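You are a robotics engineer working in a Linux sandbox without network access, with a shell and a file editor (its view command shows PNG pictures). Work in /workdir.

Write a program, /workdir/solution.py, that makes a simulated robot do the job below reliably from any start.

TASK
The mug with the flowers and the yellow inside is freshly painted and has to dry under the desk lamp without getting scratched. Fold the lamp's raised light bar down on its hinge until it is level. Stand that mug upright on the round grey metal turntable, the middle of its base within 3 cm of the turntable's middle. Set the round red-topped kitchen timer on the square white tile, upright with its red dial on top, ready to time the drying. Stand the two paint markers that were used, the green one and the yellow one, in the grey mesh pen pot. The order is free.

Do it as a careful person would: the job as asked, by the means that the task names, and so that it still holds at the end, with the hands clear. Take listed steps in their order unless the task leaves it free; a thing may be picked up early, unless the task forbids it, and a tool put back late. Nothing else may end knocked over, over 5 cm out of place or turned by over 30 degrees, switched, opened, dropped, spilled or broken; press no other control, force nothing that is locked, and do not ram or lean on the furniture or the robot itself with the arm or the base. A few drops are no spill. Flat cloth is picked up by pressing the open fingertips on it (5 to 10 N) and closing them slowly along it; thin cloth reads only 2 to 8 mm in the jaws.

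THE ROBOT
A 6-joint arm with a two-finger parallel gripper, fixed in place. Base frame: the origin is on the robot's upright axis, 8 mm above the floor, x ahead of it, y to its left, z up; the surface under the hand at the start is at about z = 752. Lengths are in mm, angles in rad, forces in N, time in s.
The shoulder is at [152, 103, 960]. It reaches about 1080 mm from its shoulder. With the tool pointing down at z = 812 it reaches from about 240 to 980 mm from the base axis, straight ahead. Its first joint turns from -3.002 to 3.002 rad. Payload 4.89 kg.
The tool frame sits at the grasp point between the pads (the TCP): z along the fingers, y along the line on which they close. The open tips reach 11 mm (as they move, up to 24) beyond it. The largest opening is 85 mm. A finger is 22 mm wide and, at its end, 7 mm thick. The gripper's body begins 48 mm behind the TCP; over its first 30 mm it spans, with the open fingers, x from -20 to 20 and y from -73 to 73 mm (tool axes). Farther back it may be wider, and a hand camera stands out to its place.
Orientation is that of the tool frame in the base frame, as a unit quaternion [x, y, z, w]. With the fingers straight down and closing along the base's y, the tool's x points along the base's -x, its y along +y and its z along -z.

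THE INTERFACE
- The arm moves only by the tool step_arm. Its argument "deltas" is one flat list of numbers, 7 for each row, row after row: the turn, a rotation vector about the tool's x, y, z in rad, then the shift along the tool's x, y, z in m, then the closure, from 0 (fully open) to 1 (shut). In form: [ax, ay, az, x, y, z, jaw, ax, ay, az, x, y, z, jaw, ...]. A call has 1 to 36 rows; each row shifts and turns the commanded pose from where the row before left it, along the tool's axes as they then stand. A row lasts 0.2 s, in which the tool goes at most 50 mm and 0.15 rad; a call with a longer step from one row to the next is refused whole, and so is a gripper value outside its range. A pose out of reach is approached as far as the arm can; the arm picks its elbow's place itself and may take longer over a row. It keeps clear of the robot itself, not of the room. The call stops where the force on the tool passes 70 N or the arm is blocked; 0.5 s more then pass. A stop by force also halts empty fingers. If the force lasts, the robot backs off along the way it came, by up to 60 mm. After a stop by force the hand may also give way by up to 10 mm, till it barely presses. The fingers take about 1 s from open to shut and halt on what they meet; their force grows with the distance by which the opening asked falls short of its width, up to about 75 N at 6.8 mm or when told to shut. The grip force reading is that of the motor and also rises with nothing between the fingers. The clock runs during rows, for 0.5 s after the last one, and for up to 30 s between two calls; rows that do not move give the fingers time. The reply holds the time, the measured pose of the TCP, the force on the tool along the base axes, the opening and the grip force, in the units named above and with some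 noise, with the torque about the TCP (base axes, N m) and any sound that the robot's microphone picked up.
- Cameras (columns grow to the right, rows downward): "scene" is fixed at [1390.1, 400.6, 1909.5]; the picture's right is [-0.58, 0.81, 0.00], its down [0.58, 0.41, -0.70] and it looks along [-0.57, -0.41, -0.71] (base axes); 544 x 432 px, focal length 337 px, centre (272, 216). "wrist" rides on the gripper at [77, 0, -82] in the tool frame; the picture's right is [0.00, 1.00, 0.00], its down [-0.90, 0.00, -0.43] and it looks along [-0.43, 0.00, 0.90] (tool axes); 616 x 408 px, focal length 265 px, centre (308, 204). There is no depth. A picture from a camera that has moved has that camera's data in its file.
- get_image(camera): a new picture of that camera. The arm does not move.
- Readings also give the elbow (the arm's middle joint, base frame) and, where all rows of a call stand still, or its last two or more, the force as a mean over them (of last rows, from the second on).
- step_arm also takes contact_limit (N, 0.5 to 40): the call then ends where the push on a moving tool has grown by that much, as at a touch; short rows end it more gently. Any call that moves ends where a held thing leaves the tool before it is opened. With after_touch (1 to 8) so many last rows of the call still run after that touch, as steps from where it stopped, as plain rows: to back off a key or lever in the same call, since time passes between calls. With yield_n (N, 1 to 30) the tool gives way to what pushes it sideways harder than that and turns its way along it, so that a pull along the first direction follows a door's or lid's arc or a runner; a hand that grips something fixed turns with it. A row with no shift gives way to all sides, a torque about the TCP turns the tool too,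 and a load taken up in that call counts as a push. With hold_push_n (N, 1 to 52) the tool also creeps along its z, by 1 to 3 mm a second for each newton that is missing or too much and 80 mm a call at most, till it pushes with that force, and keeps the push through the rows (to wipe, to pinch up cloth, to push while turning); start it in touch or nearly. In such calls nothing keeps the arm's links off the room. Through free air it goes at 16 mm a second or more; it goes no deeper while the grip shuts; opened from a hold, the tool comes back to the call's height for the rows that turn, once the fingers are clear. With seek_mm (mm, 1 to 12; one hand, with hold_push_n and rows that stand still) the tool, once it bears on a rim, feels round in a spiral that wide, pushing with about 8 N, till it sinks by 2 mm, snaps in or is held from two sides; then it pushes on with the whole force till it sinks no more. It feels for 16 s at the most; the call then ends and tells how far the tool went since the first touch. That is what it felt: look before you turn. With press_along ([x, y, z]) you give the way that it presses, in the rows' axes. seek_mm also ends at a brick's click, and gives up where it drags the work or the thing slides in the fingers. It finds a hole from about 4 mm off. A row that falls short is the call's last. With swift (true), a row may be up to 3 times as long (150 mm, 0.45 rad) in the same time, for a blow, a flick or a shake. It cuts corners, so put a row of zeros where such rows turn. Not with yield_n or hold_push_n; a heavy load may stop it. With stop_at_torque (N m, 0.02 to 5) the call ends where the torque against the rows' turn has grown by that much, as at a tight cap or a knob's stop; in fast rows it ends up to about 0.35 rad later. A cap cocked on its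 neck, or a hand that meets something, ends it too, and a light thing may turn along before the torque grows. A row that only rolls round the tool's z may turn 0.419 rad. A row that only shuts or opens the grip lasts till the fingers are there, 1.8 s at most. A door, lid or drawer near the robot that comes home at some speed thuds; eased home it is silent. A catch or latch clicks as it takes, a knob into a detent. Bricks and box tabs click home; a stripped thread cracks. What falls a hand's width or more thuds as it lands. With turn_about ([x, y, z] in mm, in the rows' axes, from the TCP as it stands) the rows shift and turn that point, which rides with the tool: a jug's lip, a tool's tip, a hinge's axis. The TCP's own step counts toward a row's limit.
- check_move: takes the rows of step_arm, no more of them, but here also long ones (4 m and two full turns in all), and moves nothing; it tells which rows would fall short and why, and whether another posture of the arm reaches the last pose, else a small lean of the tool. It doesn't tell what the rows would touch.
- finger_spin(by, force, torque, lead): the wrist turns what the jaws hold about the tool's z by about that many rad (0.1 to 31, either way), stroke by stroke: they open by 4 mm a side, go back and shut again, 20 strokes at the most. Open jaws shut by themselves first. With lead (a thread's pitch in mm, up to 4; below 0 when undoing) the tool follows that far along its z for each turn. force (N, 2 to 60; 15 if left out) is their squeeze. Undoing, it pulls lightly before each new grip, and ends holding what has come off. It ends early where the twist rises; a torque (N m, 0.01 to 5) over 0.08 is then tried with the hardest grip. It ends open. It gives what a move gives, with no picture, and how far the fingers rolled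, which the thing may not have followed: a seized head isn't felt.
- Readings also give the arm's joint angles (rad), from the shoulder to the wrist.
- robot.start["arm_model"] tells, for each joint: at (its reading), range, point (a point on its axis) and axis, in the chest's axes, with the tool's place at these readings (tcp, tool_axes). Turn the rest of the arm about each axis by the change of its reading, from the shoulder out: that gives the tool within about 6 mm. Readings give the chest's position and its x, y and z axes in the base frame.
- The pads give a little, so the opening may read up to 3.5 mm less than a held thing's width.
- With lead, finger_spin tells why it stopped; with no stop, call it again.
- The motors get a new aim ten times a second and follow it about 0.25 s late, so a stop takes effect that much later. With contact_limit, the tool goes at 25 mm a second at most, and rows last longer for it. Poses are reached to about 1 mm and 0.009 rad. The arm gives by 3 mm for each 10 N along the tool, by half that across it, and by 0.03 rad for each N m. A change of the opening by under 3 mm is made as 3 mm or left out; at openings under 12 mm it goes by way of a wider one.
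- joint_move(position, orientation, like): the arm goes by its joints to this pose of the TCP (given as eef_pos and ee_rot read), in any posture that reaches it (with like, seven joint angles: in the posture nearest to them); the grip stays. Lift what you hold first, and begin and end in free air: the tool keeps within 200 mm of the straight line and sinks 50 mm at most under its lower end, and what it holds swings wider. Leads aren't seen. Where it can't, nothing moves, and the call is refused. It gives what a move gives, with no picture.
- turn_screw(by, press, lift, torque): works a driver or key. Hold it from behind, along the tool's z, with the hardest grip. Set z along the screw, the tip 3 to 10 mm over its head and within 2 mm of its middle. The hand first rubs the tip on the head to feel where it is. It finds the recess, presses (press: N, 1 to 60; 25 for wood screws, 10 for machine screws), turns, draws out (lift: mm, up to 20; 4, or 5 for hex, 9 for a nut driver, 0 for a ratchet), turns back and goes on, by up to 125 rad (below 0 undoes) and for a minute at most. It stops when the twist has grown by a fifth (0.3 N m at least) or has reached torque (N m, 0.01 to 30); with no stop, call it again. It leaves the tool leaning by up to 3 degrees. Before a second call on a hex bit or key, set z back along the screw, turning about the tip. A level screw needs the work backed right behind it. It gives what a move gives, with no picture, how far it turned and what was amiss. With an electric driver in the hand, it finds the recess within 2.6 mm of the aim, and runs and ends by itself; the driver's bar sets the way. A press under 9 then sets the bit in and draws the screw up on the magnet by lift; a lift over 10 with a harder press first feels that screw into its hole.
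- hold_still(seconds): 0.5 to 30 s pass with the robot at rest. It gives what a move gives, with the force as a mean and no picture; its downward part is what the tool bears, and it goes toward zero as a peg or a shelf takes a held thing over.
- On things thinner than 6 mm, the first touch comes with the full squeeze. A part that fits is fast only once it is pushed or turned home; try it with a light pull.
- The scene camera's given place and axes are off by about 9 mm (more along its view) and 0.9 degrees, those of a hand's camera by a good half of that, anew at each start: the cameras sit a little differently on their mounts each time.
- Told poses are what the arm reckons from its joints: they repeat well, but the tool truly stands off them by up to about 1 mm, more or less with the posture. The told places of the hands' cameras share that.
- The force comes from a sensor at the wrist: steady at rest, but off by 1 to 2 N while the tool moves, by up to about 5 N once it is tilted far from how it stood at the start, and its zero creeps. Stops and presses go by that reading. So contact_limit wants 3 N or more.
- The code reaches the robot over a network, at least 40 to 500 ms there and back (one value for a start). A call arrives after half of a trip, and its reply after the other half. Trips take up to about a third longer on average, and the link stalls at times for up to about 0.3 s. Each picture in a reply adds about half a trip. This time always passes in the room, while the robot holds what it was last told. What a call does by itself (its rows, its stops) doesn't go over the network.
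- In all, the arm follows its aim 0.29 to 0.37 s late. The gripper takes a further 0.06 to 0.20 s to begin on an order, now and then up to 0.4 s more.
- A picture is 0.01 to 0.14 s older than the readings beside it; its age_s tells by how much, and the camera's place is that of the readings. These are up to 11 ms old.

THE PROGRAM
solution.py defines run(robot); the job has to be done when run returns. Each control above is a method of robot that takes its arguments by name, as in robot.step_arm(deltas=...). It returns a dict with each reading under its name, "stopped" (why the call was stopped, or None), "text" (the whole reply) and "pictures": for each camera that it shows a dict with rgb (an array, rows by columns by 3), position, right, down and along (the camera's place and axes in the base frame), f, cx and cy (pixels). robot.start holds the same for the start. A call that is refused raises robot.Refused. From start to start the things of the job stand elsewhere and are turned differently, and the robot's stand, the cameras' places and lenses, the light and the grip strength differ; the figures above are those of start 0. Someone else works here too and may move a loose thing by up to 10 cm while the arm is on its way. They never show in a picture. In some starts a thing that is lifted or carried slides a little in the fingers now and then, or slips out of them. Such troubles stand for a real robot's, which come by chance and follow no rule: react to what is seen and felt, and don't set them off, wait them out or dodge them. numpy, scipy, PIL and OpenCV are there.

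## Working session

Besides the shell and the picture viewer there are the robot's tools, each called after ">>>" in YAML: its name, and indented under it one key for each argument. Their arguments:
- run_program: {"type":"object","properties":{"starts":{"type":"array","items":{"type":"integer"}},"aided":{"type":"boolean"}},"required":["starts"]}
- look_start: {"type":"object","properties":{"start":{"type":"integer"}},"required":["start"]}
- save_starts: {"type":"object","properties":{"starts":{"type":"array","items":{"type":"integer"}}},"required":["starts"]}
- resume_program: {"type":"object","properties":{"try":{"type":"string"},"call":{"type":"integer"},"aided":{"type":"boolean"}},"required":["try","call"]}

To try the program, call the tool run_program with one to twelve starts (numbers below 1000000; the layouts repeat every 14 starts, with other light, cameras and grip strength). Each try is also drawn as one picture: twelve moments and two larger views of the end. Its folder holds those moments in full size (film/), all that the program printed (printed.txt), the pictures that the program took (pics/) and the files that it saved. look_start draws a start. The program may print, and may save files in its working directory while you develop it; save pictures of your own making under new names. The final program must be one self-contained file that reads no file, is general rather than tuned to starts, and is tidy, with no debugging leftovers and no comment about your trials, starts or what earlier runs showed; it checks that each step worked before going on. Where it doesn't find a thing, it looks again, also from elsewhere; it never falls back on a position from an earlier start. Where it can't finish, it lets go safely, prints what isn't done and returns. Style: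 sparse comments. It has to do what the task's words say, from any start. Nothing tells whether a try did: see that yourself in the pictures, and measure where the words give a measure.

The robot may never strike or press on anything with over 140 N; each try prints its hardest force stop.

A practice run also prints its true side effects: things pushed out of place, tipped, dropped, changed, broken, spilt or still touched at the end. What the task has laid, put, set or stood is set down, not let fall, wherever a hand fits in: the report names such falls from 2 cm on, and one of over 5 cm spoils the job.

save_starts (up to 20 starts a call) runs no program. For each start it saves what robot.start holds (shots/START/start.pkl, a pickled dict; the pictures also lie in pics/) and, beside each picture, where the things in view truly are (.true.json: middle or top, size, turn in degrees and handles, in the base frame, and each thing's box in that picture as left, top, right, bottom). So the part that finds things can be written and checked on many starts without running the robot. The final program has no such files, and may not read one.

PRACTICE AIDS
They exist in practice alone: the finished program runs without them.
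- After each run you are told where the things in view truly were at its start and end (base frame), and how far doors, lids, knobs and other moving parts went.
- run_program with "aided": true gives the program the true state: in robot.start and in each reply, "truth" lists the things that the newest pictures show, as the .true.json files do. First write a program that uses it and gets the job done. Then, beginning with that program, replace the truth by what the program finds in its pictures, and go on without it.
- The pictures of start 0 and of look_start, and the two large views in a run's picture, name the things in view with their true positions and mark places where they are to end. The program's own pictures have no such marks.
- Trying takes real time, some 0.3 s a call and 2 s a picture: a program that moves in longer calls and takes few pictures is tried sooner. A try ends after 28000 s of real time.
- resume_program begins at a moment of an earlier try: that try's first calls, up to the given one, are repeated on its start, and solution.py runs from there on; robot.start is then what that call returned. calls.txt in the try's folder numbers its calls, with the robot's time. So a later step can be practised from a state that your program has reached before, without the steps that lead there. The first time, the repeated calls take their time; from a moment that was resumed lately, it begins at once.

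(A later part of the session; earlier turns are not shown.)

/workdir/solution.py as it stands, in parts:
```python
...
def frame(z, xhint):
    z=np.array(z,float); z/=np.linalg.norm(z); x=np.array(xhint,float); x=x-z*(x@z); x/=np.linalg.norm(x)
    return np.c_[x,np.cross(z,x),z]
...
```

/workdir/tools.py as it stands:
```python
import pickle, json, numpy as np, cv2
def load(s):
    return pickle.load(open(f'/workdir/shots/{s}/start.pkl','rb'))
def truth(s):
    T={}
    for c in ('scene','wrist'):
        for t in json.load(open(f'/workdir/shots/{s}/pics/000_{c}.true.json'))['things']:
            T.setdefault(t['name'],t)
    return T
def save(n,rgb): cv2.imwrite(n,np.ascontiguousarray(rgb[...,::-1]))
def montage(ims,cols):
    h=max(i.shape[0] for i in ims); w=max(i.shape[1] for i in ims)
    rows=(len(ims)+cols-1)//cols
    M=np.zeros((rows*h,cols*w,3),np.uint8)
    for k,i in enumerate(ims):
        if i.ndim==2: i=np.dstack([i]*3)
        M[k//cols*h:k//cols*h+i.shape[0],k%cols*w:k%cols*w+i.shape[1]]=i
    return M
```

>>> run_program:
  starts: [0]
  aided: true

```text
start 0: the program ran to its end; ended at 28 s after 31 calls; force stops 0; side effects: none; picture: runs/003_start0/film.png
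truly, at the start (base frame, mm): light bar of the lamp middle [792.0, -369.0, 1280.0], turned to 60.0 degrees (shut 0.0, open 60.0); daisy mug middle [924.0, 400.0, 800.0], turned -135.0 degrees; middle of the banding wheel top [904.0, 141.0, 814.0], turned -135.0 degrees; kitchen timer middle [660.0, -301.0, 769.0], turned -103.0 degrees; test tile middle [743.0, 37.0, 755.0], turned 32.0 degrees; new green paint marker middle [542.0, 82.0, 758.0], turned -135.0 degrees; pen pot middle [464.0, -149.0, 801.0], turned 88.0 degrees; yellow paint marker middle [627.0, 166.0, 758.0], turned -135.0 degrees
truly, at the end (base frame, mm): light bar of the lamp middle [792.0, -369.0, 1280.0], turned to 60.0 degrees (shut 0.0, open 60.0); daisy mug middle [924.0, 400.0, 800.0], turned -135.0 degrees; middle of the banding wheel top [904.0, 141.0, 814.0], turned -135.0 degrees; kitchen timer middle [660.0, -301.0, 769.0], turned -103.0 degrees; test tile middle [743.0, 37.0, 755.0], turned 32.0 degrees; new green paint marker middle [542.0, 82.0, 758.0], turned -135.0 degrees; pen pot middle [464.0, -149.0, 801.0], turned 88.0 degrees; yellow paint marker middle [627.0, 166.0, 758.0], turned -135.0 degrees
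truly, parts that move: light bar of the lamp turns from 0 (shut) to 60 (open) degrees: 60 at the start, 60 to 60 on the way, 60 at the end; dial turns from 0 (shut) to 355 (open) degrees: 0 at the start, 0 to 0 on the way, 0 at the end; lamp switch turns from -10 (shut) to 10 (open) degrees: 10 at the start, 10 to 10 on the way, 10 at the end; wheel head turns from 0 (shut) to 360 (open) degrees: -0 at the start, -0 to -0 on the way, -0 at the end
torque: [0.16, 0.0, 0.08]
grip_width: 85.2
grasp_force: 0.0
joint angles: [0.264, 0.763, 0.0, 1.262, 2.475, 1.515, -0.122]
elbow: [341.1, 83.0, 1268.0]
joints allow a turn about the tool's z of: [3.142, -2.793]
chest position: [0.1, -0.0, 960.0]
chest axes: [[1.0, 0.0001, 0.0], [-0.0001, 1.0, 0.0], [0.0, 0.0, 1.0]]
LOOK mug ['stopped', 'text', 'taken', 'truth', 'pictures'] taken 0.6413216590881348
CHECK every row is in reach ['stopped', 'text', 'every row is in reach', 'truth', 'pictures']
MOVE [874. 302. 911.] err [ 0.  -0.8 -0.1] [-0.0001  0.0068  0.0016] None [] 1.6344506740570068
t: 20.7
eef_pos: [874.1, 301.1, 911.4]
ee_rot: [-0.503, 0.819, 0.145, 0.237]
contact_force: [1.0, -1.3, 0.1]
torque: [0.12, 0.17, 0.14]
grip_width: 85.2
grasp_force: 0.1
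joint angles: [0.068, 0.831, 0.0, 1.162, 2.307, 1.096, -0.956]
elbow: [373.0, 28.1, 1247.1]
joints allow a turn about the tool's z of: [4.014, -2.094]
chest position: [0.1, -0.0, 960.0]
chest axes: [[1.0, -0.0001, 0.0], [0.0001, 1.0, 0.0], [0.0, 0.0, 1.0]]
LOOK mug2 ['stopped', 'text', 'taken', 'truth', 'pictures'] taken 0.6613242626190186
CHECK every row is in reach ['stopped', 'text', 'every row is in reach', 'truth', 'pictures']
MOVE [ 552.    0. 1185.] err [0.6 0.5 0.4] [-0.0017 -0.0022 -0.0041] None [] 2.316779375076294
t: 24.5
eef_pos: [552.5, 0.5, 1185.6]
ee_rot: [0.002, 0.997, -0.001, -0.073]
contact_force: [0.2, 0.5, -0.3]
torque: [-0.07, 0.06, 0.03]
grip_width: 85.2
grasp_force: 0.1
joint angles: [-0.255, 0.056, 0.0, 1.375, 1.288, 1.609, -0.248]
elbow: [84.0, 1.0, 1384.0]
joints allow a turn about the tool's z of: [3.316, -2.793]
chest position: [0.1, -0.0, 960.0]
chest axes: [[1.0, 0.0, 0.0], [0.0, 1.0, 0.0], [0.0, 0.0, 1.0]]
LOOK over ['stopped', 'text', 'taken', 'truth', 'pictures'] taken 0.6864414215087891
CHECK every row is in reach ['stopped', 'text', 'every row is in reach', 'truth', 'pictures']
MOVE [ 558. -172. 1292.] err [ 0.6 -0.   0.2] [ 0.0092 -0.0075  0.0025] None [] 2.5012240409851074
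t: 28.1
eef_pos: [558.2, -171.6, 1292.0]
ee_rot: [0.298, 0.826, -0.161, 0.451]
contact_force: [-3.4, 0.6, -0.7]
torque: [-0.04, -0.33, 0.17]
grip_width: 85.2
grasp_force: 0.0
joint angles: [-0.522, -0.309, 0.0, 1.946, 2.628, 1.712, 0.096]
elbow: [-47.9, 71.2, 1364.8]
joints allow a turn about the tool's z of: [2.967, -3.142]
chest position: [0.1, -0.0, 960.0]
chest axes: [[1.0, 0.0, 0.0], [0.0, 1.0, 0.0], [0.0, 0.0, 1.0]]
LOOK lamp ['stopped', 'text', 'taken', 'truth', 'pictures'] taken 0.558464765548706
```

```bash
cd /workdir; ls runs/003_start0 runs/003_start0/pics; head -c 2500 runs/003_start0/calls.txt; grep -E "^MOVE|^CHECK" runs/003_start0/printed.txt; python3 -c "
from tools import *
L=pickle.load(open('runs/003_start0/log.pkl','rb'))
print(L[0][1]['truth'][:2], {k:v for k,v in L[0][1]['pictures']['wrist'].items() if k!='rgb'})
save('tmp/a.png',montage([r['pictures']['wrist']['rgb'] for n,r in L if True][:8]+[L[9][1]['pictures']['wrist']['rgb']],3))
"
```

```text
runs/003_start0:
calls.txt
film
film.png
log.pkl
pics
printed.txt
solution.py

runs/003_start0/pics:
000_scene.json
000_scene.png
000_wrist.json
000_wrist.png
003_wrist.json
003_wrist.png
007_wrist.json
007_wrist.png
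010_wrist.json
010_wrist.png
014_wrist.json
014_wrist.png
017_wrist.json
017_wrist.png
020_wrist.json
020_wrist.png
024_wrist.json
024_wrist.png
027_wrist.json
027_wrist.png
031_wrist.json
031_wrist.png
034_wrist.json
034_wrist.png
035_scene.json
035_scene.png
1 0.1 s check_move
2 2.8 s step_arm
3 2.9 s get_image
4 3.1 s check_move
5 5.6 s step_arm
6 5.7 s get_image
7 5.9 s check_move
8 8.2 s step_arm
9 8.3 s get_image
10 8.5 s check_move
11 11.4 s step_arm
12 11.5 s get_image
13 11.7 s check_move
14 13.7 s step_arm
15 13.8 s get_image
16 13.9 s check_move
17 15.9 s step_arm
18 16.0 s get_image
19 16.1 s check_move
20 18.3 s step_arm
21 18.4 s get_image
22 18.5 s check_move
23 20.7 s step_arm
24 20.8 s get_image
25 20.9 s check_move
26 24.5 s step_arm
27 24.6 s get_image
28 24.8 s check_move
29 28.1 s step_arm
30 28.2 s get_image
31 28.4 s get_image
CHECK every row is in reach ['stopped', 'text', 'every row is in reach', 'truth', 'pictures']
MOVE [ 552.    0. 1185.] err [-0.6  0.1  0.4] [-0.0019 -0.0002 -0.0021] None [] 2.0136196613311768
CHECK every row is in reach ['stopped', 'text', 'every row is in reach', 'truth', 'pictures']
MOVE [ 440. -149.  946.] err [ 0.5  1.  -0.6] [ 0.002  0.002 -0.002] None [] 1.8446948528289795
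CHECK every row is in reach ['stopped', 'text', 'every row is in reach', 'truth', 'pictures']
MOVE [ 626. -291.  882.] err [ 0.4 -0.5 -0.9] [ 0.0014 -0.0022  0.0059] None [] 1.6786043643951416
CHECK every row is in reach ['stopped', 'text', 'every row is in reach', 'truth', 'pictures']
MOVE [533.  82. 857.] err [ 1.1  0.7 -0.6] [-0.006  0.    -0.004] None [] 2.2330710887908936
CHECK every row is in reach ['stopped', 'text', 'every row is in reach', 'truth', 'pictures']
MOVE [726.  37. 872.] err [0.9 0.1 0.2] [ 0.004 -0.004  0.   ] None [] 1.5217268466949463
CHECK every row is in reach ['stopped', 'text', 'every row is in reach', 'truth', 'pictures']
MOVE [832. 134. 953.] err [-1.   0.2 -0.1] [-0.0004  0.0011  0.003 ] None [] 1.4258835315704346
CHECK every row is in reach ['stopped', 'text', 'every row is in reach', 'truth', 'pictures']
MOVE [833. 362. 922.] err [0.3 0.4 0.6] [-0.0041  0.0001 -0.0002] None [] 1.6319615840911865
CHECK every row is in reach ['stopped', 'text', 'every row is in reach', 'truth', 'pictures']
MOVE [874. 302. 911.] err [ 0.  -0.8 -0.1] [-0.0001  0.0068  0.0016] None [] 1.6344506740570068
CHECK every row is in reach ['stopped', 'text', 'every row is in reach', 'truth', 'pictures']
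MOVE [ 552.    0. 1185.] err [0.6 0.5 0.4] [-0.0017 -0.0022 -0.0041] None [] 2.316779375076294
CHECK every row is in reach ['stopped', 'text', 'every row is in reach', 'truth', 'pictures']
MOVE [ 558. -172. 1292.] err [ 0.6 -0.   0.2] [ 0.0092 -0.0075  0.0025] None [] 2.5012240409851074
[{'name': 'light bar of the lamp', 'centre': [792.0, -369.0, 1280.0], 'handles': [[819.0, -343.0, 1345.0]], 'moves': 'turns', 'axis': [0.7, -0.71, 0.0], 'pivot': [733.0, -427.0, 1137.0], 'now': 60.0, 'shut_open': [0.0, 60.0]}, {'name': 'daisy mug', 'centre': [924.0, 400.0, 800.0], 'size': [124.0, 82.0, 96.0], 'yaw': -135.0, 'tilt': 0, 'foot_top_z': [752.0, 848.0]}] {'position': array([4.8810e+02, 1.0000e-01, 1.2775e+03]), 'right': array([ 0.0013,  1.    , -0.001 ]), 'down': array([ 0.9552, -0.001 ,  0.2959]), 'along': array([ 0.2959, -0.0014, -0.9552]), 'f': 264.9, 'cx': 308.0, 'cy': 204.0, 'age_s': 0.028}
```

View /workdir/tmp/a.png

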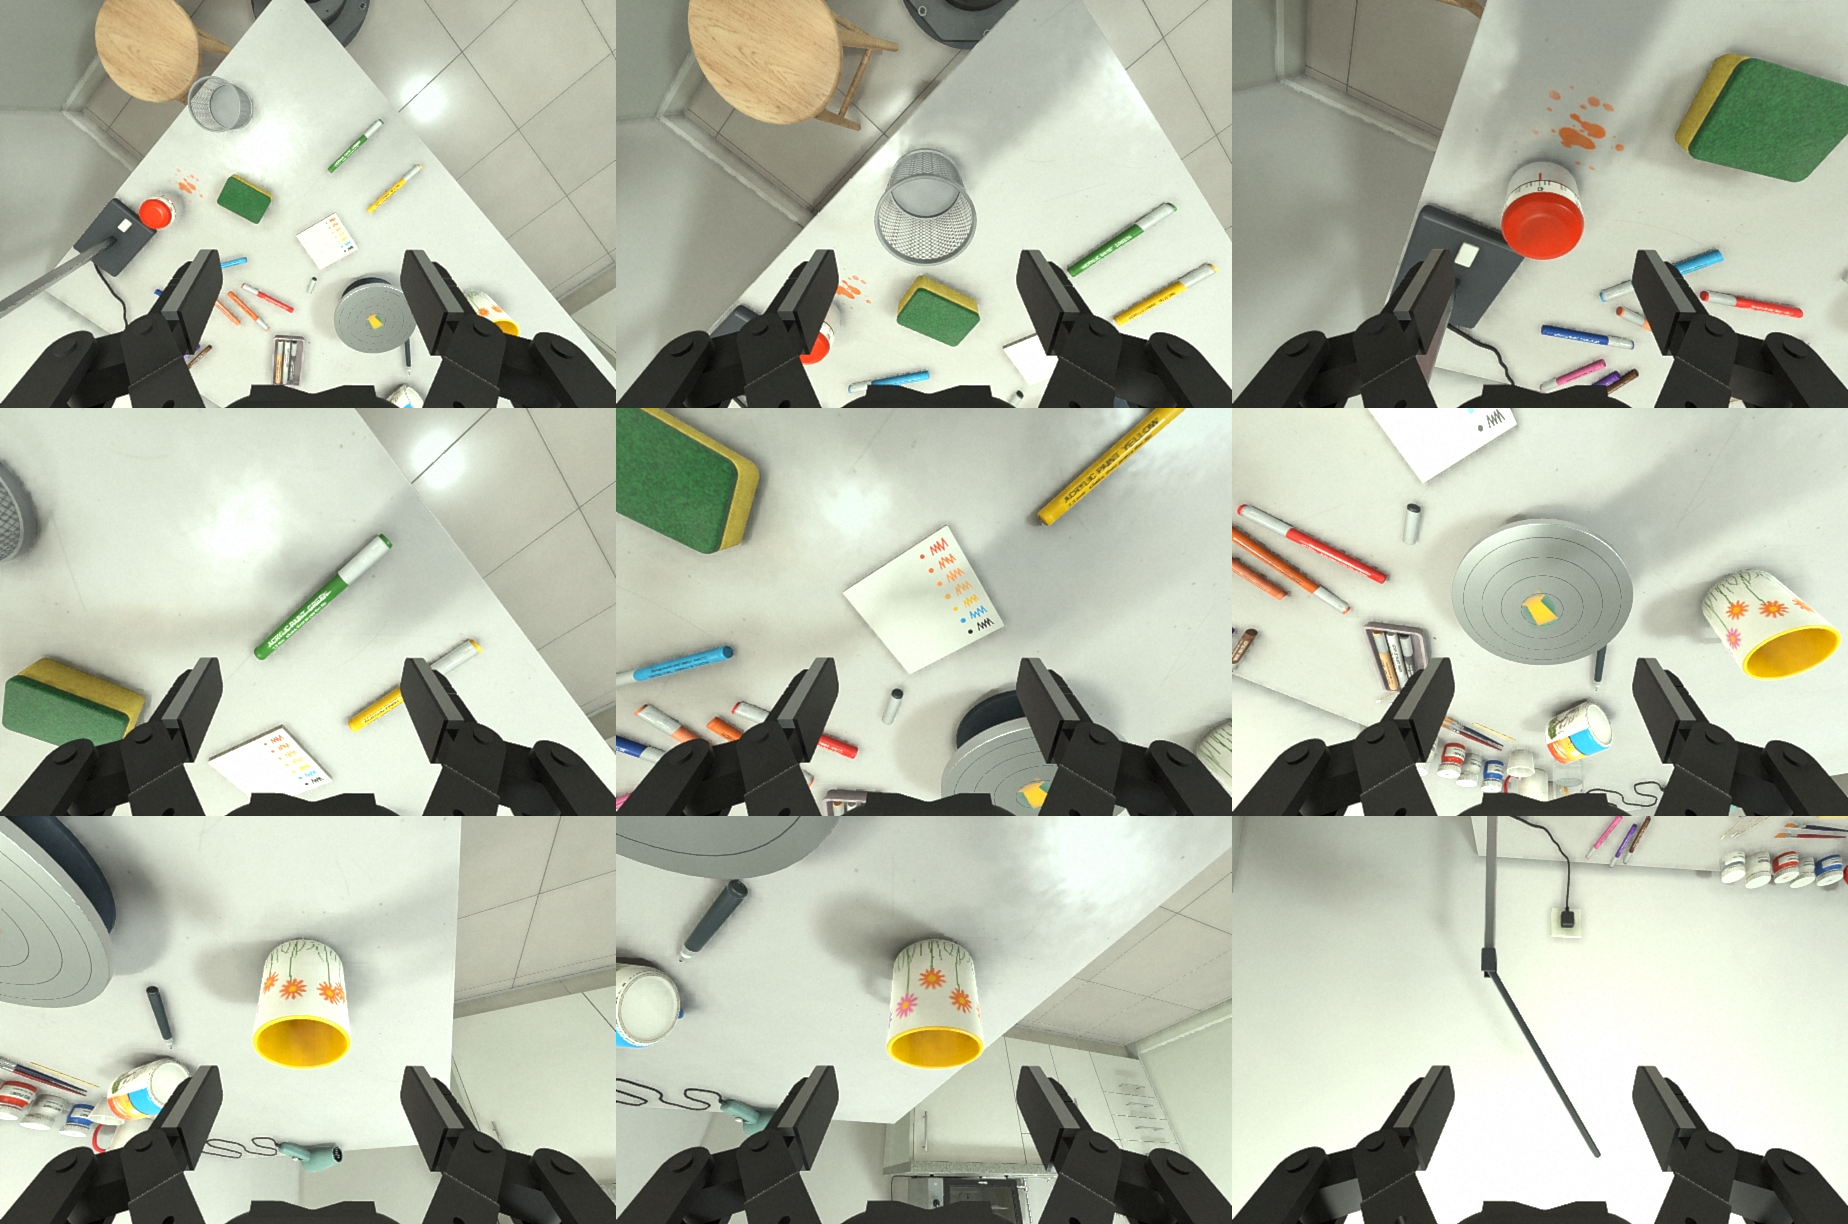

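```bash
cd /workdir; python3 -c "
from tools import *
L=pickle.load(open('runs/003_start0/log.pkl','rb'))
def crop(i,x,y,s=80,k=3): return cv2.resize(L[i][1]['pictures']['wrist']['rgb'][max(0,y-s):y+s,x-s:x+s],None,fx=k,fy=k,interpolation=cv2.INTER_CUBIC)
S=load(5)['pictures']['scene']['rgb'];S2=load(1)['pictures']['scene']['rgb']
save('tmp/a.png',montage([crop(1,310,205),crop(2,310,205),crop(3,322,190),crop(5,310,190,100,2.4),crop(6,300,190),crop(9,262,150),cv2.resize(S[90:170,335:415],None,fx=6,fy=6,interpolation=cv2.INTER_CUBIC),cv2.resize(S2[335:415,265:345],None,fx=6,fy=6,interpolation=cv2.INTER_CUBIC)],4))
"
```

```text
(no output)
```

View /workdir/tmp/a.png

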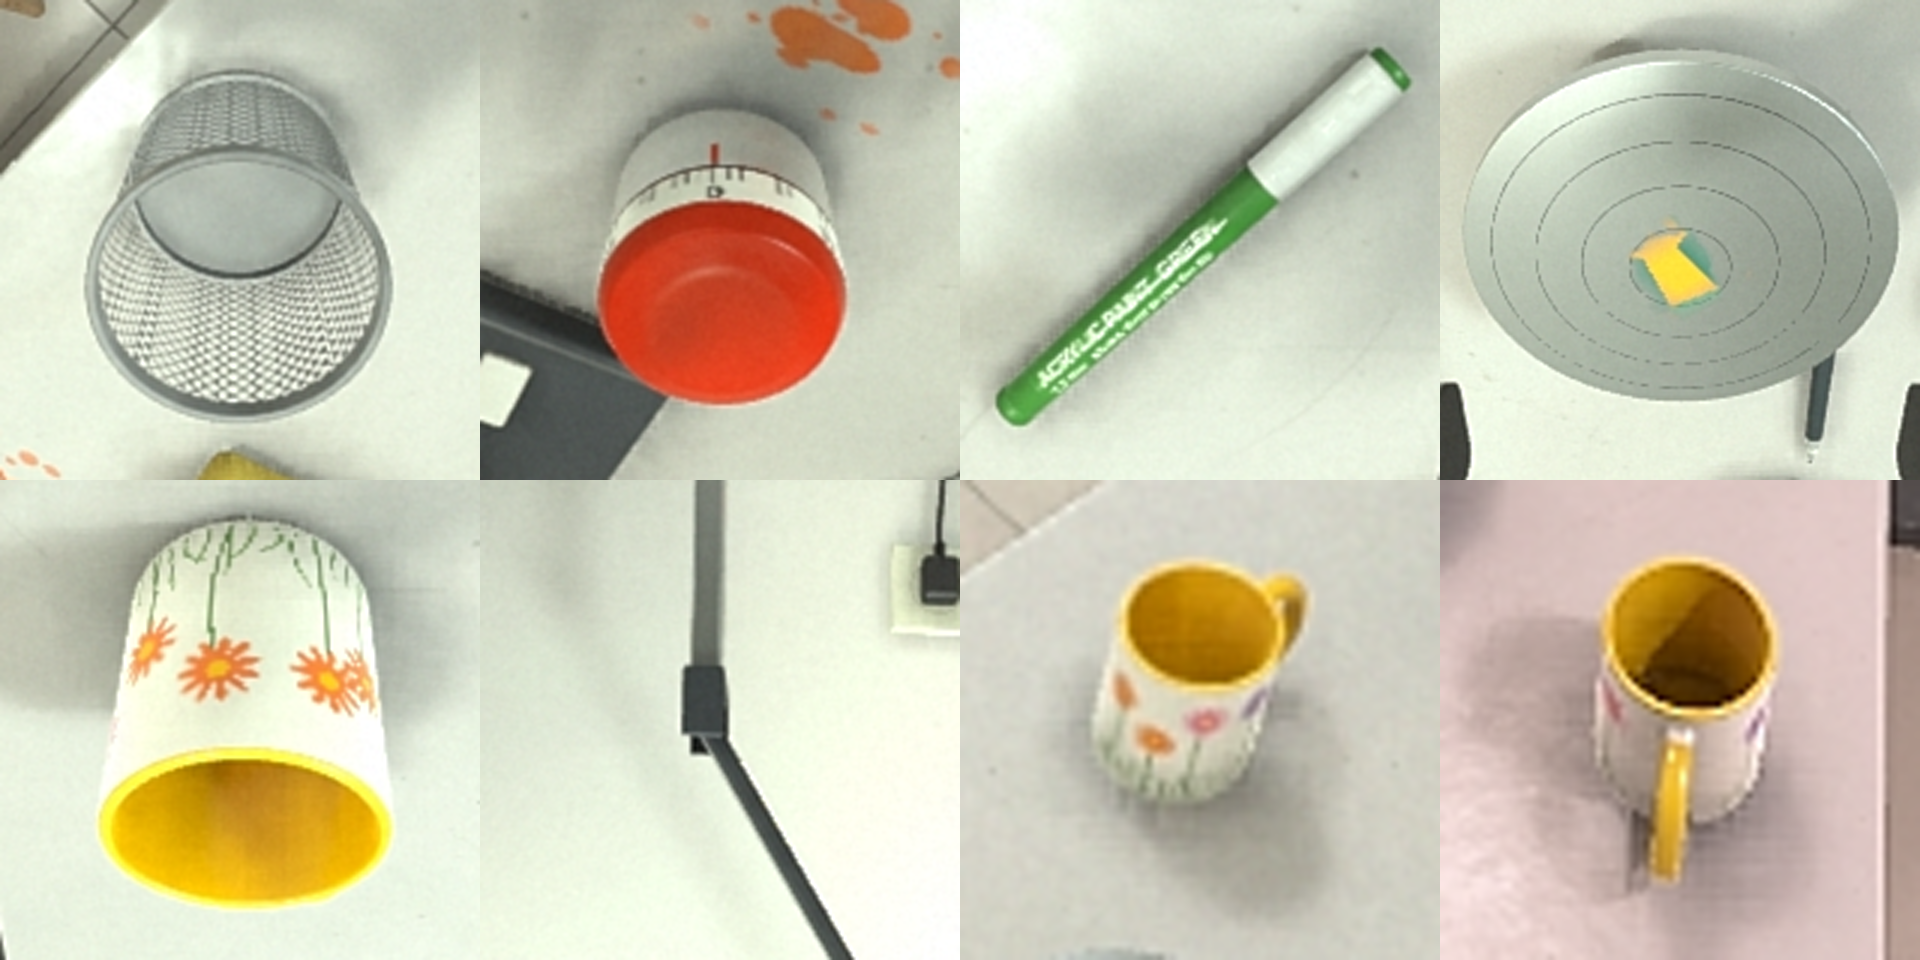

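View /workdir/runs/003_start0/film.png

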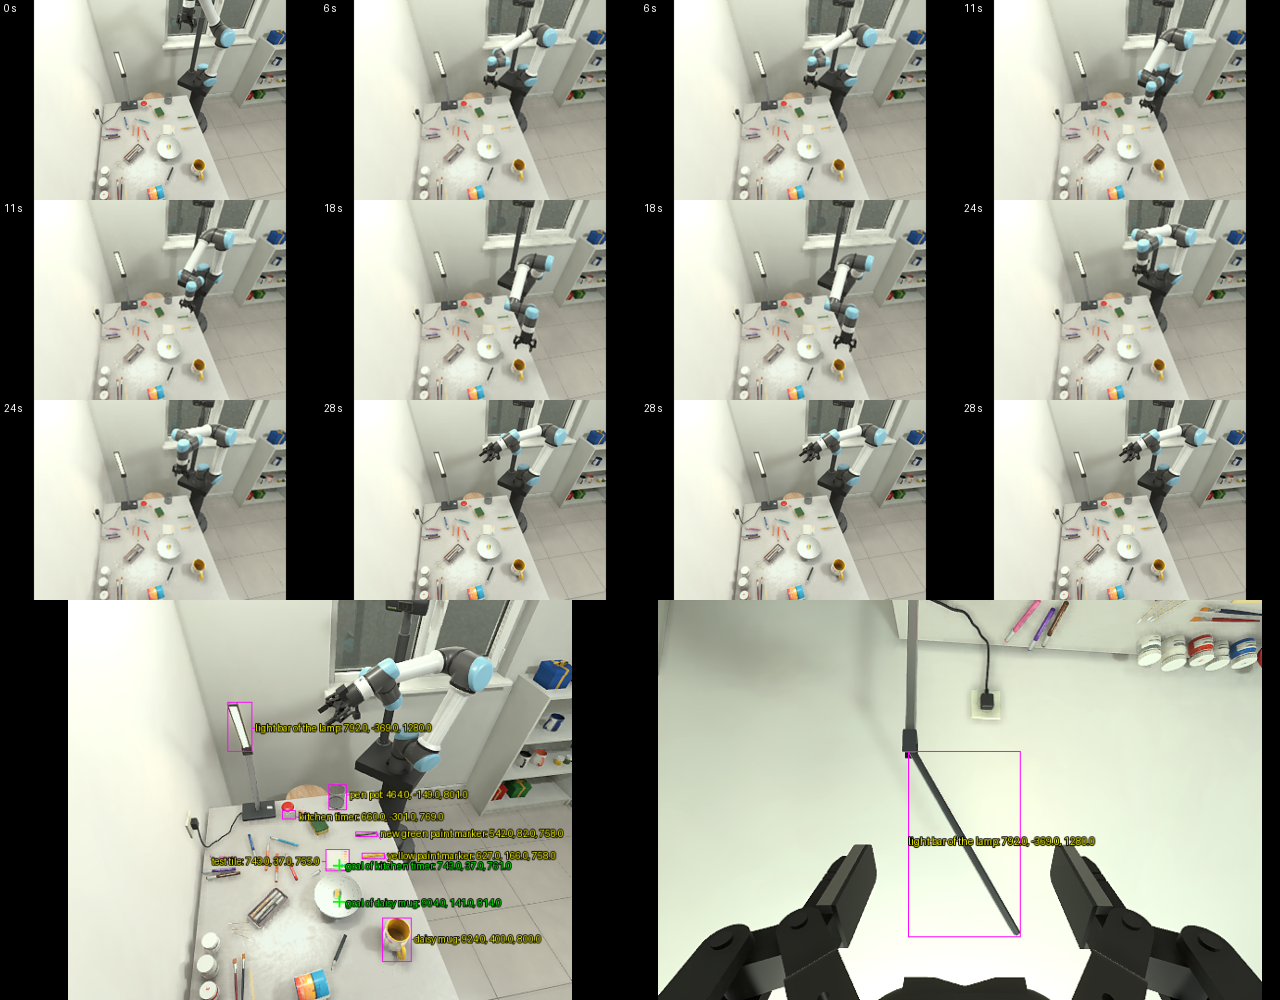

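```bash
cd /workdir; mkdir -p src; cat > src/a_core.py <<'E'
"""Sets up a painted mug to dry: mug on the turntable, timer on the tile, markers in the pot, lamp level.

Lengths are in mm and angles in rad, in the robot's base frame.
"""
import itertools
from dataclasses import dataclass, field

import cv2
import numpy as np
from scipy import ndimage
from scipy.optimize import least_squares
from scipy.spatial.transform import Rotation

UP = np.array([0.0, 0.0, 1.0])
TOOL_DOWN = np.diag([-1.0, 1.0, -1.0])
OPEN = 85.0
CAMERA_AT = np.array([77.0, 0.0, -82.0])

MUG_R, MUG_WALL, MUG_H = 41.0, 4.5, 96.0
WHEEL_R, WHEEL_H = 90.0, 62.0
TIMER_R, TIMER_H = 31.0, 58.0
TILE_SIDE, TILE_H = 100.0, 6.0
POT_R, POT_H, POT_FLOOR = 40.0, 98.0, 4.0
PEN_R, PEN_LENGTH, PEN_BARREL = 6.2, 124.0, 82.0
POLE_H, BAR_LENGTH, BAR_WIDTH, BAR_THICK = 385.0, 330.0, 40.0, 10.0


class Trouble(Exception):
    """A step did not work out; it may be tried again."""


# ---------------------------------------------------------------- geometry

def unit(v):
    v = np.asarray(v, float)
    return v / np.linalg.norm(v, axis=-1, keepdims=True)


def heading(angle):
    angle = np.asarray(angle, float)
    return np.stack([np.cos(angle), np.sin(angle), np.zeros_like(angle)], -1)


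def bearing(v):
    return np.arctan2(v[1], v[0])


def wrap(angle):
    return (angle + np.pi) % (2 * np.pi) - np.pi


def turn(vector):
    return Rotation.from_rotvec(vector).as_matrix()


def at_height(p, z):
    return np.array([p[0], p[1], z], float)


def apart(a, b):
    return float(np.hypot(a[0] - b[0], a[1] - b[1]))


def tool_frame(yaw, tilt=0.0):
    """Fingers down and leaning by tilt toward yaw; the camera is on the side away from yaw."""
    return turn(UP * yaw) @ turn([0, -tilt, 0]) @ TOOL_DOWN


def tip_reach(width):
    """How far the fingertips stand beyond the TCP at this opening."""
    return np.sqrt(57.2 ** 2 - (width / 2 - 5.2) ** 2) - 32.8


def beads(a, b, radius, gap=None):
    """A row of spheres (x, y, z, radius) from a to b."""
    a, b = np.asarray(a, float), np.asarray(b, float)
    n = int(np.linalg.norm(b - a) / (gap or radius)) + 2
    return np.c_[np.linspace(a, b, n), np.full(n, radius)]


def hand_spheres(width):
    """The gripper and its camera in the tool frame."""
    tip, half = tip_reach(width), width / 2
    parts = [beads([0, 0, -100], [0, 0, -145], 42, 20), beads([77, -8, -92], [77, 8, -92], 24),
             beads([35, 0, -125], [70, 0, -105], 16)]
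    for side in (-1, 1):
        for x in (-7.5, 0.0, 7.5):
            parts.append(beads([x, side * (half + 3.5), tip - 3.5], [x, side * (half + 3.5), tip - 36], 3.7, 5))
        for x in (-7, 7):
            parts.append(beads([x, side * (half + 9), tip - 24], [x, side * (half + 24), tip - 52], 7))
            parts.append(beads([x, side * (half + 24), tip - 52], [x, side * (40 + half * 0.6), -88], 8))
        for x in (-13, 13):
            parts.append(beads([x, side * (half + 8), tip - 45], [x, side * 13, -78], 7))
    return np.vstack(parts)


class Kinematics:
    """Closed-form elbow-up solution for the arm, with its measures taken from the arm's own model."""

    def __init__(self, start):
        model = start["arm_model"]
        keep = [0, 1, 3, 4, 5, 6]
        point = np.array(model["point"])[keep] + np.array(start["chest position"])
        self.limits = np.array(model["range"])[keep]
        across = np.array(model["axis"][1])
        self.root = point[0]
        self.offsets = (point - self.root) @ across
        flat = point - np.outer(self.offsets, across)
        self.upper = np.linalg.norm(flat[2] - flat[1])
        self.fore = np.linalg.norm(flat[3] - flat[2])
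        tcp = np.array(model["tcp"]) + np.array(start["chest position"])
        tool_z = Rotation.from_quat(start["ee_rot"]).as_matrix()[:, 2]
        self.tool = (tcp - point[4]) @ tool_z
        self.wrist = np.linalg.norm(tcp - self.tool * tool_z - point[4])

    def solve(self, P, R):
        """For n poses: how much room the joints have left (rad, below 0: out of reach), and the arm's spheres."""
        z = R[:, :, 2]
        centre = P - self.tool * z
        rel = centre - self.root
        radius = np.maximum(np.hypot(rel[:, 0], rel[:, 1]), self.offsets[4] + 1)
        q1 = np.arctan2(rel[:, 1], rel[:, 0]) - np.arcsin(self.offsets[4] / radius)
        u, v = heading(q1), heading(q1 + np.pi / 2)
        q5 = np.arccos(np.clip((z * v).sum(1), -1, 1))
        pitch = np.arctan2((z * u).sum(1), -z[:, 2])
        link = u * np.cos(pitch)[:, None] + UP * np.sin(pitch)[:, None]
        q6 = np.arctan2((R[:, :, 1] * link).sum(1), -(R[:, :, 0] * link).sum(1))
        knuckle = centre - self.wrist * link
        out, rise = ((knuckle - self.root) * u).sum(1), knuckle[:, 2] - self.root[2]
        bend = (out ** 2 + rise ** 2 - self.upper ** 2 - self.fore ** 2) / (2 * self.upper * self.fore)
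        q3 = np.arccos(np.clip(bend, -1, 1))
        q2 = np.arctan2(out, rise) - np.arctan2(self.fore * np.sin(q3), self.upper + self.fore * np.cos(q3))
        q = np.stack([q1, q2, q3, pitch + q2 + q3, q5, q6], 1)
        room = np.minimum(q - self.limits[:, 0], self.limits[:, 1] - q).min(1)
        room = np.minimum.reduce([room, q3 - 0.2 - np.maximum(bend - 1, 0), np.sin(q5) - 0.3, (radius - 230) / 200])
        elbow = self.root + self.upper * (u * np.sin(q2)[:, None] + UP * np.cos(q2)[:, None])
        inner = knuckle - v * (self.offsets[4] - self.offsets[3])
        rods = [(elbow + v * self.offsets[1], elbow, 65, 3), (elbow + v * self.offsets[2], inner, 48, 9),
                (inner - 15 * v, knuckle, 48, 4), (knuckle - 15 * link, centre, 48, 4),
                (centre - 15 * z, centre + 85 * z, 46, 4)]
        spheres = [np.c_[a + (b - a) * s, np.full(len(P), r)] for a, b, r, n in rods for s in np.linspace(0, 1, n)]
        return q, room, np.stack(spheres, 1)


@dataclass
class Drum:
    """An upright round obstacle; with a wall it is an open tube."""
    top: np.ndarray
    radius: float
    wall: float = 0.0

    def distance(self, X):
        side = np.hypot(X[..., 0] - self.top[0], X[..., 1] - self.top[1]) - self.radius
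        if self.wall:
            side = np.abs(side + self.wall / 2) - self.wall / 2
        above = X[..., 2] - self.top[2]
        return np.hypot(np.maximum(side, 0), np.maximum(above, 0)) + np.minimum(np.maximum(side, above), 0)


@dataclass
class Rod:
    a: np.ndarray
    b: np.ndarray
    radius: float

    def distance(self, X):
        d = self.b - self.a
        s = np.clip((X - self.a) @ d / (d @ d), 0, 1)
        return np.linalg.norm(X - self.a - s[..., None] * d, axis=-1) - self.radius


@dataclass
class Block:
    centre: np.ndarray
    yaw: float
    half: tuple

    def distance(self, X):
        d = np.abs((X - self.centre) @ turn(UP * self.yaw)) - self.half
        return np.linalg.norm(np.maximum(d, 0), axis=-1) + np.minimum(d.max(-1), 0)


@dataclass
class Plane:
    point: np.ndarray
    normal: np.ndarray

    def distance(self, X):
        return (X - self.point) @ self.normal


def carried(spheres, P, R):
    """Spheres of the tool frame, placed at each of n poses."""
    X = np.einsum("nij,kj->nki", R, spheres[:, :3]) + P[:, None]
    return np.concatenate([X, np.broadcast_to(spheres[None, :, 3:], X.shape[:2] + (1,))], 2)


def gap(spheres, obstacles):
    """The smallest distance between any sphere and any obstacle."""
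    return min([float((o.distance(spheres[..., :3]) - spheres[..., 3]).min()) for o in obstacles], default=1e3)


def split_turn(p, R):
    """A tool orientation as (yaw, lean x, lean y), the yaw counted from the way to p."""
    q = Rotation.from_matrix(R @ TOOL_DOWN).as_quat()
    yaw = 2 * np.arctan2(q[2], q[3])
    ahead = bearing(p) - 0.2
    yaw = ahead + wrap(yaw - ahead)
    lean = Rotation.from_matrix(turn(-UP * yaw) @ R @ TOOL_DOWN).as_rotvec()
    return np.array([yaw, lean[0], lean[1]])


def sweep(poses, step=20.0, turn_step=0.08, ease=False):
    """Poses along straight lines through the given ones; a held upright thing stays upright."""
    Ps, Rs = [poses[0][0][None]], [poses[0][1][None]]
    for (p0, R0), (p1, R1) in zip(poses, poses[1:]):
        a0, a1 = split_turn(p0, R0), split_turn(p1, R1)
        swing = np.hypot(a1[0] - a0[0], np.linalg.norm(a1[1:] - a0[1:]))
        n = max(np.linalg.norm(p1 - p0) / step, swing / turn_step)
        if n < 1e-3:
            continue
        pace = np.ones(int(np.ceil(n)))
        if ease and n > 2:
            pace = np.r_[0.3, 0.7, pace[:-2], 0.7, 0.3]
        s = (np.cumsum(pace) / pace.sum())[:, None]
        a = a0 + (a1 - a0) * s
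        Ps.append(p0 + (p1 - p0) * s)
        Rs.append(turn(a[:, :1] * UP) @ turn(np.c_[a[:, 1:], 0 * s]) @ TOOL_DOWN)
    return np.vstack(Ps), np.vstack(Rs)
E
python3 -c "
import sys; sys.path.insert(0,'src')
from a_core import *
from tools import *
import re
d=load(0); K=Kinematics(d); print(K.upper,K.fore,K.tool,K.wrist,K.offsets)
txt=open('runs/003_start0/printed.txt').read()
for p,q,j in zip(re.findall(r'\neef_pos: (.*)',txt),re.findall(r'\nee_rot: (.*)',txt),re.findall(r'\njoint angles: (.*)',txt)):
    p=np.array(eval(p));R=Rotation.from_quat(eval(q)).as_matrix();j=np.array(eval(j))[[0,1,3,4,5,6]]
    qq,room,_=K.solve(p[None],R[None]); print((qq[0]-j).round(3),room.round(2))
for s in range(0,20,2):
    d=load(s);c=d['pictures']['wrist'];R=Rotation.from_quat(d['ee_rot']).as_matrix()
    print((R.T@(c['position']-d['eef_pos'])).round(1),c['along']@R, c['right']@R)
print(len(hand_spheres(85)),tip_reach(85),tip_reach(0),tip_reach(12),tip_reach(62))
"
```

```text
424.98756609210494 392.0421149503465 242.0999999999999 99.92121896774475 [  0.      137.96136   7.00191   6.99165 134.04852 134.02773]
[ 0.    -0.001 -0.    -0.001  0.    -0.001] [0.7]
[-0.001 -0.     0.001 -0.001  0.001  0.001] [0.67]
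[-0.001  0.    -0.001  0.     0.    -0.001] [0.7]
[-0.     0.    -0.001 -0.002 -0.001 -0.001] [0.7]
[ 0.     0.001 -0.002 -0.003  0.001  0.   ] [0.7]
[ 0.    -0.    -0.    -0.001 -0.001 -0.   ] [0.7]
[ 0.    -0.002  0.001  0.002  0.     0.   ] [0.7]
[ 0.    -0.     0.002  0.001 -0.001 -0.001] [0.59]
[-0.    -0.001  0.001  0.001  0.    -0.   ] [0.7]
[-0.002 -0.001 -0.001 -0.    -0.002 -0.003] [0.57]
[ 75.7  -0.4 -81.9] [-0.4299  0.0011  0.9029] [ 4.0e-04  1.0e+00 -1.1e-03]
[ 75.6  -0.3 -82. ] [-4.31497145e-01  5.45857271e-05  9.02105709e-01] [1.5000046e-03 1.0000046e+00 6.0000920e-04]
[ 75.9  -0.5 -81.7] [-4.294e-01  7.000e-04  9.032e-01] [ 4.e-04  1.e+00 -4.e-04]
[ 75.8  -0.4 -81.9] [-0.42879467 -0.00106525  0.90335993] [-1.80139820e-03  9.99999797e-01  3.01601195e-04]
[ 75.7  -0.6 -82. ] [-4.309e-01  8.000e-04  9.024e-01] [-0.001   1.     -0.0013]
[ 75.7  -0.3 -81.7] [-0.43069674 -0.0020614   0.9025    ] [-0.0011     0.9999998  0.0017   ]
[ 75.8  -0.3 -81.8] [-0.4293 -0.0016  0.9031] [-2.e-03  1.e+00  8.e-04]
[ 76.   -0.5 -81.8] [-4.298e-01 -9.000e-04  9.029e-01] [4.0e-04 1.0e+00 1.1e-03]
[ 76.2  -0.4 -81.9] [-4.29300000e-01  7.06200394e-04  9.03100394e-01] [ 3.0000000e-04  1.0000008e+00 -6.0000080e-04]
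[ 75.7  -0.3 -81.8] [-0.4301 -0.0014  0.9028] [-0.0012  1.      0.001 ]
150 10.565308715608154 24.16314598053728 24.394405320800395 18.250954937199758
```

```bash
cd /workdir; cat > src/b_arm.py <<'E'


# ---------------------------------------------------------------- motion

class Arm:
    """Moves the tool along planned lines and keeps the newest readings."""

    def __init__(self, robot):
        self.robot = robot
        self.kin = Kinematics(robot.start)
        self.reading = robot.start
        self.asked = OPEN
        self.load = None

    @property
    def pose(self):
        return np.array(self.reading["eef_pos"], float), Rotation.from_quat(self.reading["ee_rot"]).as_matrix()

    @property
    def width(self):
        return float(self.reading["grip_width"])

    def clearance(self, poses, obstacles, width=None, load=None):
        """The least distance to any obstacle along the poses; far below zero where they are out of reach."""
        P, R = sweep(poses, 12.0)
        q, room, links = self.kin.solve(P, R)
        if room.min() < 0.04 or (len(q) > 1 and np.abs(np.diff(q, axis=0)).max() > 0.6):
            return -1e3
        hand = hand_spheres(self.width if width is None else width)
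        if load is not None:
            hand = np.vstack([hand, load])
        return min(gap(links, obstacles) - 15, gap(carried(hand, P, R), obstacles))

    def send(self, rows, **options):
        deltas = [float(x) for row in rows for x in (*row, 1 - self.asked / OPEN)]
        try:
            self.reading = self.robot.step_arm(deltas=deltas, **options)
        except self.robot.Refused as refusal:
            raise Trouble(f"a move was refused ({refusal})") from refusal
        return self.reading["stopped"]

    def follow(self, poses, speed=200.0, **options):
        """Goes through the poses from where the tool is; returns why it was stopped, if it was."""
        P, R = sweep([self.pose, *poses], speed * 0.2, min(0.14, speed * 0.0008), ease=speed > 50)
        turns = Rotation.from_matrix(np.einsum("nji,njk->nik", R[:-1], R[1:])).as_rotvec() if len(P) > 1 else []
        rows = [(*turns[i], *(R[i].T @ (P[i + 1] - P[i]) / 1000)) for i in range(len(P) - 1)]
        for first in range(0, len(rows), 36):
            stopped = self.send(rows[first:first + 36], **options)
            if stopped:
                return stopped
        return None

    def go(self, *poses, speed=200.0):
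        stopped = self.follow(poses, speed)
        if stopped:
            raise Trouble(f"the arm was stopped ({stopped})")
        if np.linalg.norm(self.pose[0] - poses[-1][0]) > 8:
            raise Trouble("the arm fell short of its aim")

    def shift(self, by, speed=100.0):
        p, R = self.pose
        self.go((p + by, R), speed=speed)

    def feel(self, by, force=4.0, speed=15.0):
        """Moves slowly by at most this much; tells whether it touched something."""
        p, R = self.pose
        return self.follow([(p + by, R)], speed, contact_limit=force)

    def grip(self, width):
        self.asked = float(np.clip(width, 0, OPEN))
        self.send([(0,) * 6] * 2)

    def route(self, goal, obstacles, margin=30.0):
        """The lowest way to the goal that keeps clear of everything."""
        here = self.pose
        ends = min(self.clearance([pose], obstacles, load=self.load) for pose in (here, goal))
        ways = [[goal]]
        for rise, pull in itertools.product(range(0, 330, 30), (0.0, 0.3, 0.7)):
            top = max(here[0][2], goal[0][2]) + rise
            hub = np.array([520.0, 80.0, top])
            above = [at_height(pose[0], top) for pose in (here, goal)]
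            above = [p + pull * (hub - p) for p in above]
            ways.append([(above[0], here[1]), (above[1], goal[1]), goal])
        best, widest = None, -1e3
        for way in ways:
            room = self.clearance([here, *way], obstacles, load=self.load)
            if room >= min(margin, ends - 1) and ends > -100:
                return way
            if room > widest:
                best, widest = way, room
        if widest < 5:
            raise Trouble("there is no free way")
        return best

    def travel(self, goal, obstacles, speed=200.0):
        self.go(*self.route(goal, obstacles), speed=speed)
E
cat > src/x_exp1.py <<'E'

import pickle
def run(robot):
    arm=Arm(robot)
    T={}
    def upd(r):
        for t in r.get('truth',[]): T[t['name']]=t
    upd(robot.start)
    c=lambda n: np.array(T[n].get('centre',T[n].get('top')),float)
    zt=T['test tile']['foot_top_z'][0]
    def show(s):
        r=arm.reading; print(s,'t',r['t'],'p',np.round(arm.pose[0]-UP*zt,1),'w',r['grip_width'],'gf',r['grasp_force'],'F',r['contact_force'],'T',r['torque'],r['stopped'])
    def look(*names):
        r=robot.get_image(camera='wrist'); upd(r)
        for n in names: print('   ',{k:v for k,v in T[n].items() if k in('name','centre','yaw','tilt','foot_top_z','now')})
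    piv=np.array(T['light bar of the lamp']['pivot']); ax=unit(T['light bar of the lamp']['axis']); fw=np.cross(UP,ax)
    def obst(skip=()):
        O={'table':Plane(UP*zt,UP),'pot':Drum(c('pen pot')+UP*49,POT_R,3),'timer':Drum(c('kitchen timer')+UP*41,31),'mug':Drum(c('daisy mug')+UP*48,65),
           'wheel':Drum(c('middle of the banding wheel'),90),'pole':Rod(at_height(piv,zt),piv,20),'bar':Rod(piv,piv+330*(fw*.5+UP*.866),25)}
        return [o for k,o in O.items() if k not in skip]
    # survey
    for cam,aim,yaw in [((420,-100,520),(600,-170),-0.5),((450,100,480),(620,60),0.9),((560,-60,430),(650,-100),-1.4),((650,220,430),(800,250),0.0),((700,330,420),(860,380),1.5),((620,60,400),(760,80),0.3),((480,0,380),(540,0),0.2)]:
        cam=np.array(cam,float)+UP*zt; d=unit(at_height(aim,zt)-cam)
        R0=tool_frame(yaw); a=R0@unit([-0.28,0,0.96]); rv=np.cross(a,d); R=turn(unit(rv)*np.arcsin(np.linalg.norm(rv)))@R0
        arm.travel((cam-R@CAMERA_AT,R),obst()); look()
    for w in (60,36,20,0,36):
        arm.grip(w); show(f'grip {w}')
    look()
    # markers
    for k,(n,al) in enumerate((('new green paint marker',35),('yellow paint marker',42))):
        al=np.radians(al); arm.grip(36)
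        yaw=np.radians(T[n]['yaw']+90); d=heading(yaw); R=tool_frame(yaw,al)
        g=at_height(c(n)-d*(62-14),zt+1)
        corner=np.array([11,0,tip_reach(12)])
        p=g-R@corner
        arm.travel((p+UP*40,R),obst()); look(n)
        arm.go((p+UP*8,R),speed=80); show('pre')
        print(arm.feel(-UP*14,5)); show('touch'); print('corner z',(arm.pose[0]+arm.pose[1]@np.array([11,0,tip_reach(36)]))[2]-zt)
        arm.send([(0,)*6]*2); show('still')
        arm.shift(UP*2.5); show('backed')
        arm.grip(0); show('gripped'); look(n)
        p,R=arm.pose
        top=R.T@(at_height(c(n)-d*62,zt+6.2)-p); axis=R.T@d
        arm.load=beads(top,top+axis*124,6.2)
        arm.shift(UP*40); show('lifted'); look(n)
        pot=at_height(c('pen pot'),zt)
        best=None
        for az in np.arange(-np.pi,np.pi,0.26):
            for lean in (0.1,):
                beta=np.pi/2-al+lean
                Rp=tool_frame(az,-beta); f=-heading(az); s=np.cross(UP,f)
                foot=pot+UP*(POT_FLOOR+2)+f*2+s*(12 if k else -12)
                pp=foot-Rp@(top+axis*124)
                room=arm.clearance([(pp+UP*120,Rp),(pp,Rp)],obst(('table',)),width=22)
                qq,rm,_=arm.kin.solve(pp[None],Rp[None])
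                sc=min(room,10)+min(rm[0],0.5)*10
                if best is None or sc>best[0]: best=(sc,room,az,pp,Rp)
        print('insert',best[:3]); pp,Rp=best[3:]
        arm.travel((pp+UP*120,Rp),obst(),150); show('above'); look(n,'pen pot')
        arm.go((pp+UP*10,Rp),speed=60); show('in'); 
        print(arm.feel(-UP*14,3)); show('floor'); print('foot',arm.pose[0]+arm.pose[1]@(top+axis*124)-pot); look(n,'pen pot')
        arm.shift(UP*1)
        arm.grip(22); arm.load=None; show('open'); look(n,'pen pot')
        arm.shift(-Rp[:,2]*35+UP*15,60); arm.shift(UP*40); look(n,'pen pot')
    # timer
    arm.grip(85); n='kitchen timer'; best=None
    for yaw in np.arange(-2,2,0.2):
        R=tool_frame(yaw); p=at_height(c(n),zt+13+tip_reach(62))
        room=arm.clearance([(p+UP*80,R),(p,R)],obst(('table','timer'))+[Block(at_height(piv,zt)+fw*20,bearing(fw),(60,80,18))])
        sc=min(room,30)-abs(yaw)*3
        if best is None or sc>best[0]: best=(sc,room,yaw,p,R)
    print(best[:3]); p,R=best[3:]
    arm.travel((p+UP*80,R),obst()); look(n); arm.go((p,R),speed=80); show('at timer'); look(n)
    arm.grip(56); show('gripped'); look(n); arm.load=np.array([[0,0,5,36.]])
    arm.shift(UP*40); show('lifted'); look(n)
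    q=at_height(c('test tile'),p[2]+6); best=None
    for yaw in np.arange(-2,2,0.2):
        R=tool_frame(yaw); room=arm.clearance([(q+UP*60,R),(q,R)],obst(('table','timer')),width=85)
        sc=min(room,30)-abs(yaw)*3
        if best is None or sc>best[0]: best=(sc,room,yaw,R)
    R=best[3]; print(best[:3])
    arm.travel((q+UP*40,R),obst(('timer',)),150); arm.go((q+UP*5,R),speed=60); print(arm.feel(-UP*10,4)); show('down')
    arm.grip(85); arm.load=None; look(n); arm.shift(UP*80); look(n)
    # mug
    n='daisy mug'; arm.grip(36); m=c(n); yaw=bearing(m)-0.1; tilt=0.55; R=tool_frame(yaw,tilt)
    g=at_height(m+heading(yaw+np.pi/2)*38.7,zt+96-17); p=g-R@np.array([11,0,tip_reach(4)])+heading(yaw)*-6
    print('mug room',arm.clearance([(p+UP*50,R),(p,R)],obst(('mug',))))
    arm.travel((p+UP*50,R),obst()); look(n); arm.go((p,R),speed=60); show('at mug'); look(n)
    arm.grip(0); show('gripped'); look(n)
    foot=arm.pose[1].T@(at_height(c(n),zt)-arm.pose[0])
    arm.shift(UP*30,50); show('lifted'); look(n); arm.send([(0,)*6]*3); show('still')
    w=c('middle of the banding wheel'); q=w-R@foot
    arm.shift(UP*60); arm.go((q+UP*28,R),speed=100); show('over'); look(n)
    arm.go((q+UP*6,R),speed=50); print(arm.feel(-UP*14,5)); show('down'); look(n)
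    arm.grip(30); look(n); arm.shift(UP*60); look(n)
    # lamp
    arm.grip(40); n='light bar of the lamp'
    def bar_pose(a,r=240):
        u=fw*np.cos(a)+UP*np.sin(a); x=-u; R=np.c_[x,np.cross(ax,x),ax]
        return piv+u*r-ax*5,R
    p,R=bar_pose(np.radians(60)); print('lamp room',arm.clearance([(p-ax*80,R),(p,R)],obst(('bar',))))
    arm.travel((p-ax*80,R),obst()); look(n); arm.go((p,R),speed=60); show('at bar'); look(n)
    for a in (57,55,52,48,40,30,20,10,3,0,-2,-3,-4,-5):
        st=arm.follow([bar_pose(np.radians(a))],60,contact_limit=15); show(f'bar {a}'); arm.send([(0,)*6]*2); show('   still'); look(n)
        if st: break
    arm.go(bar_pose(0)); arm.shift(-ax*80); look(n)
E
cat src/a_core.py src/b_arm.py src/x_exp1.py > solution.py
```

```text
(no output)
```

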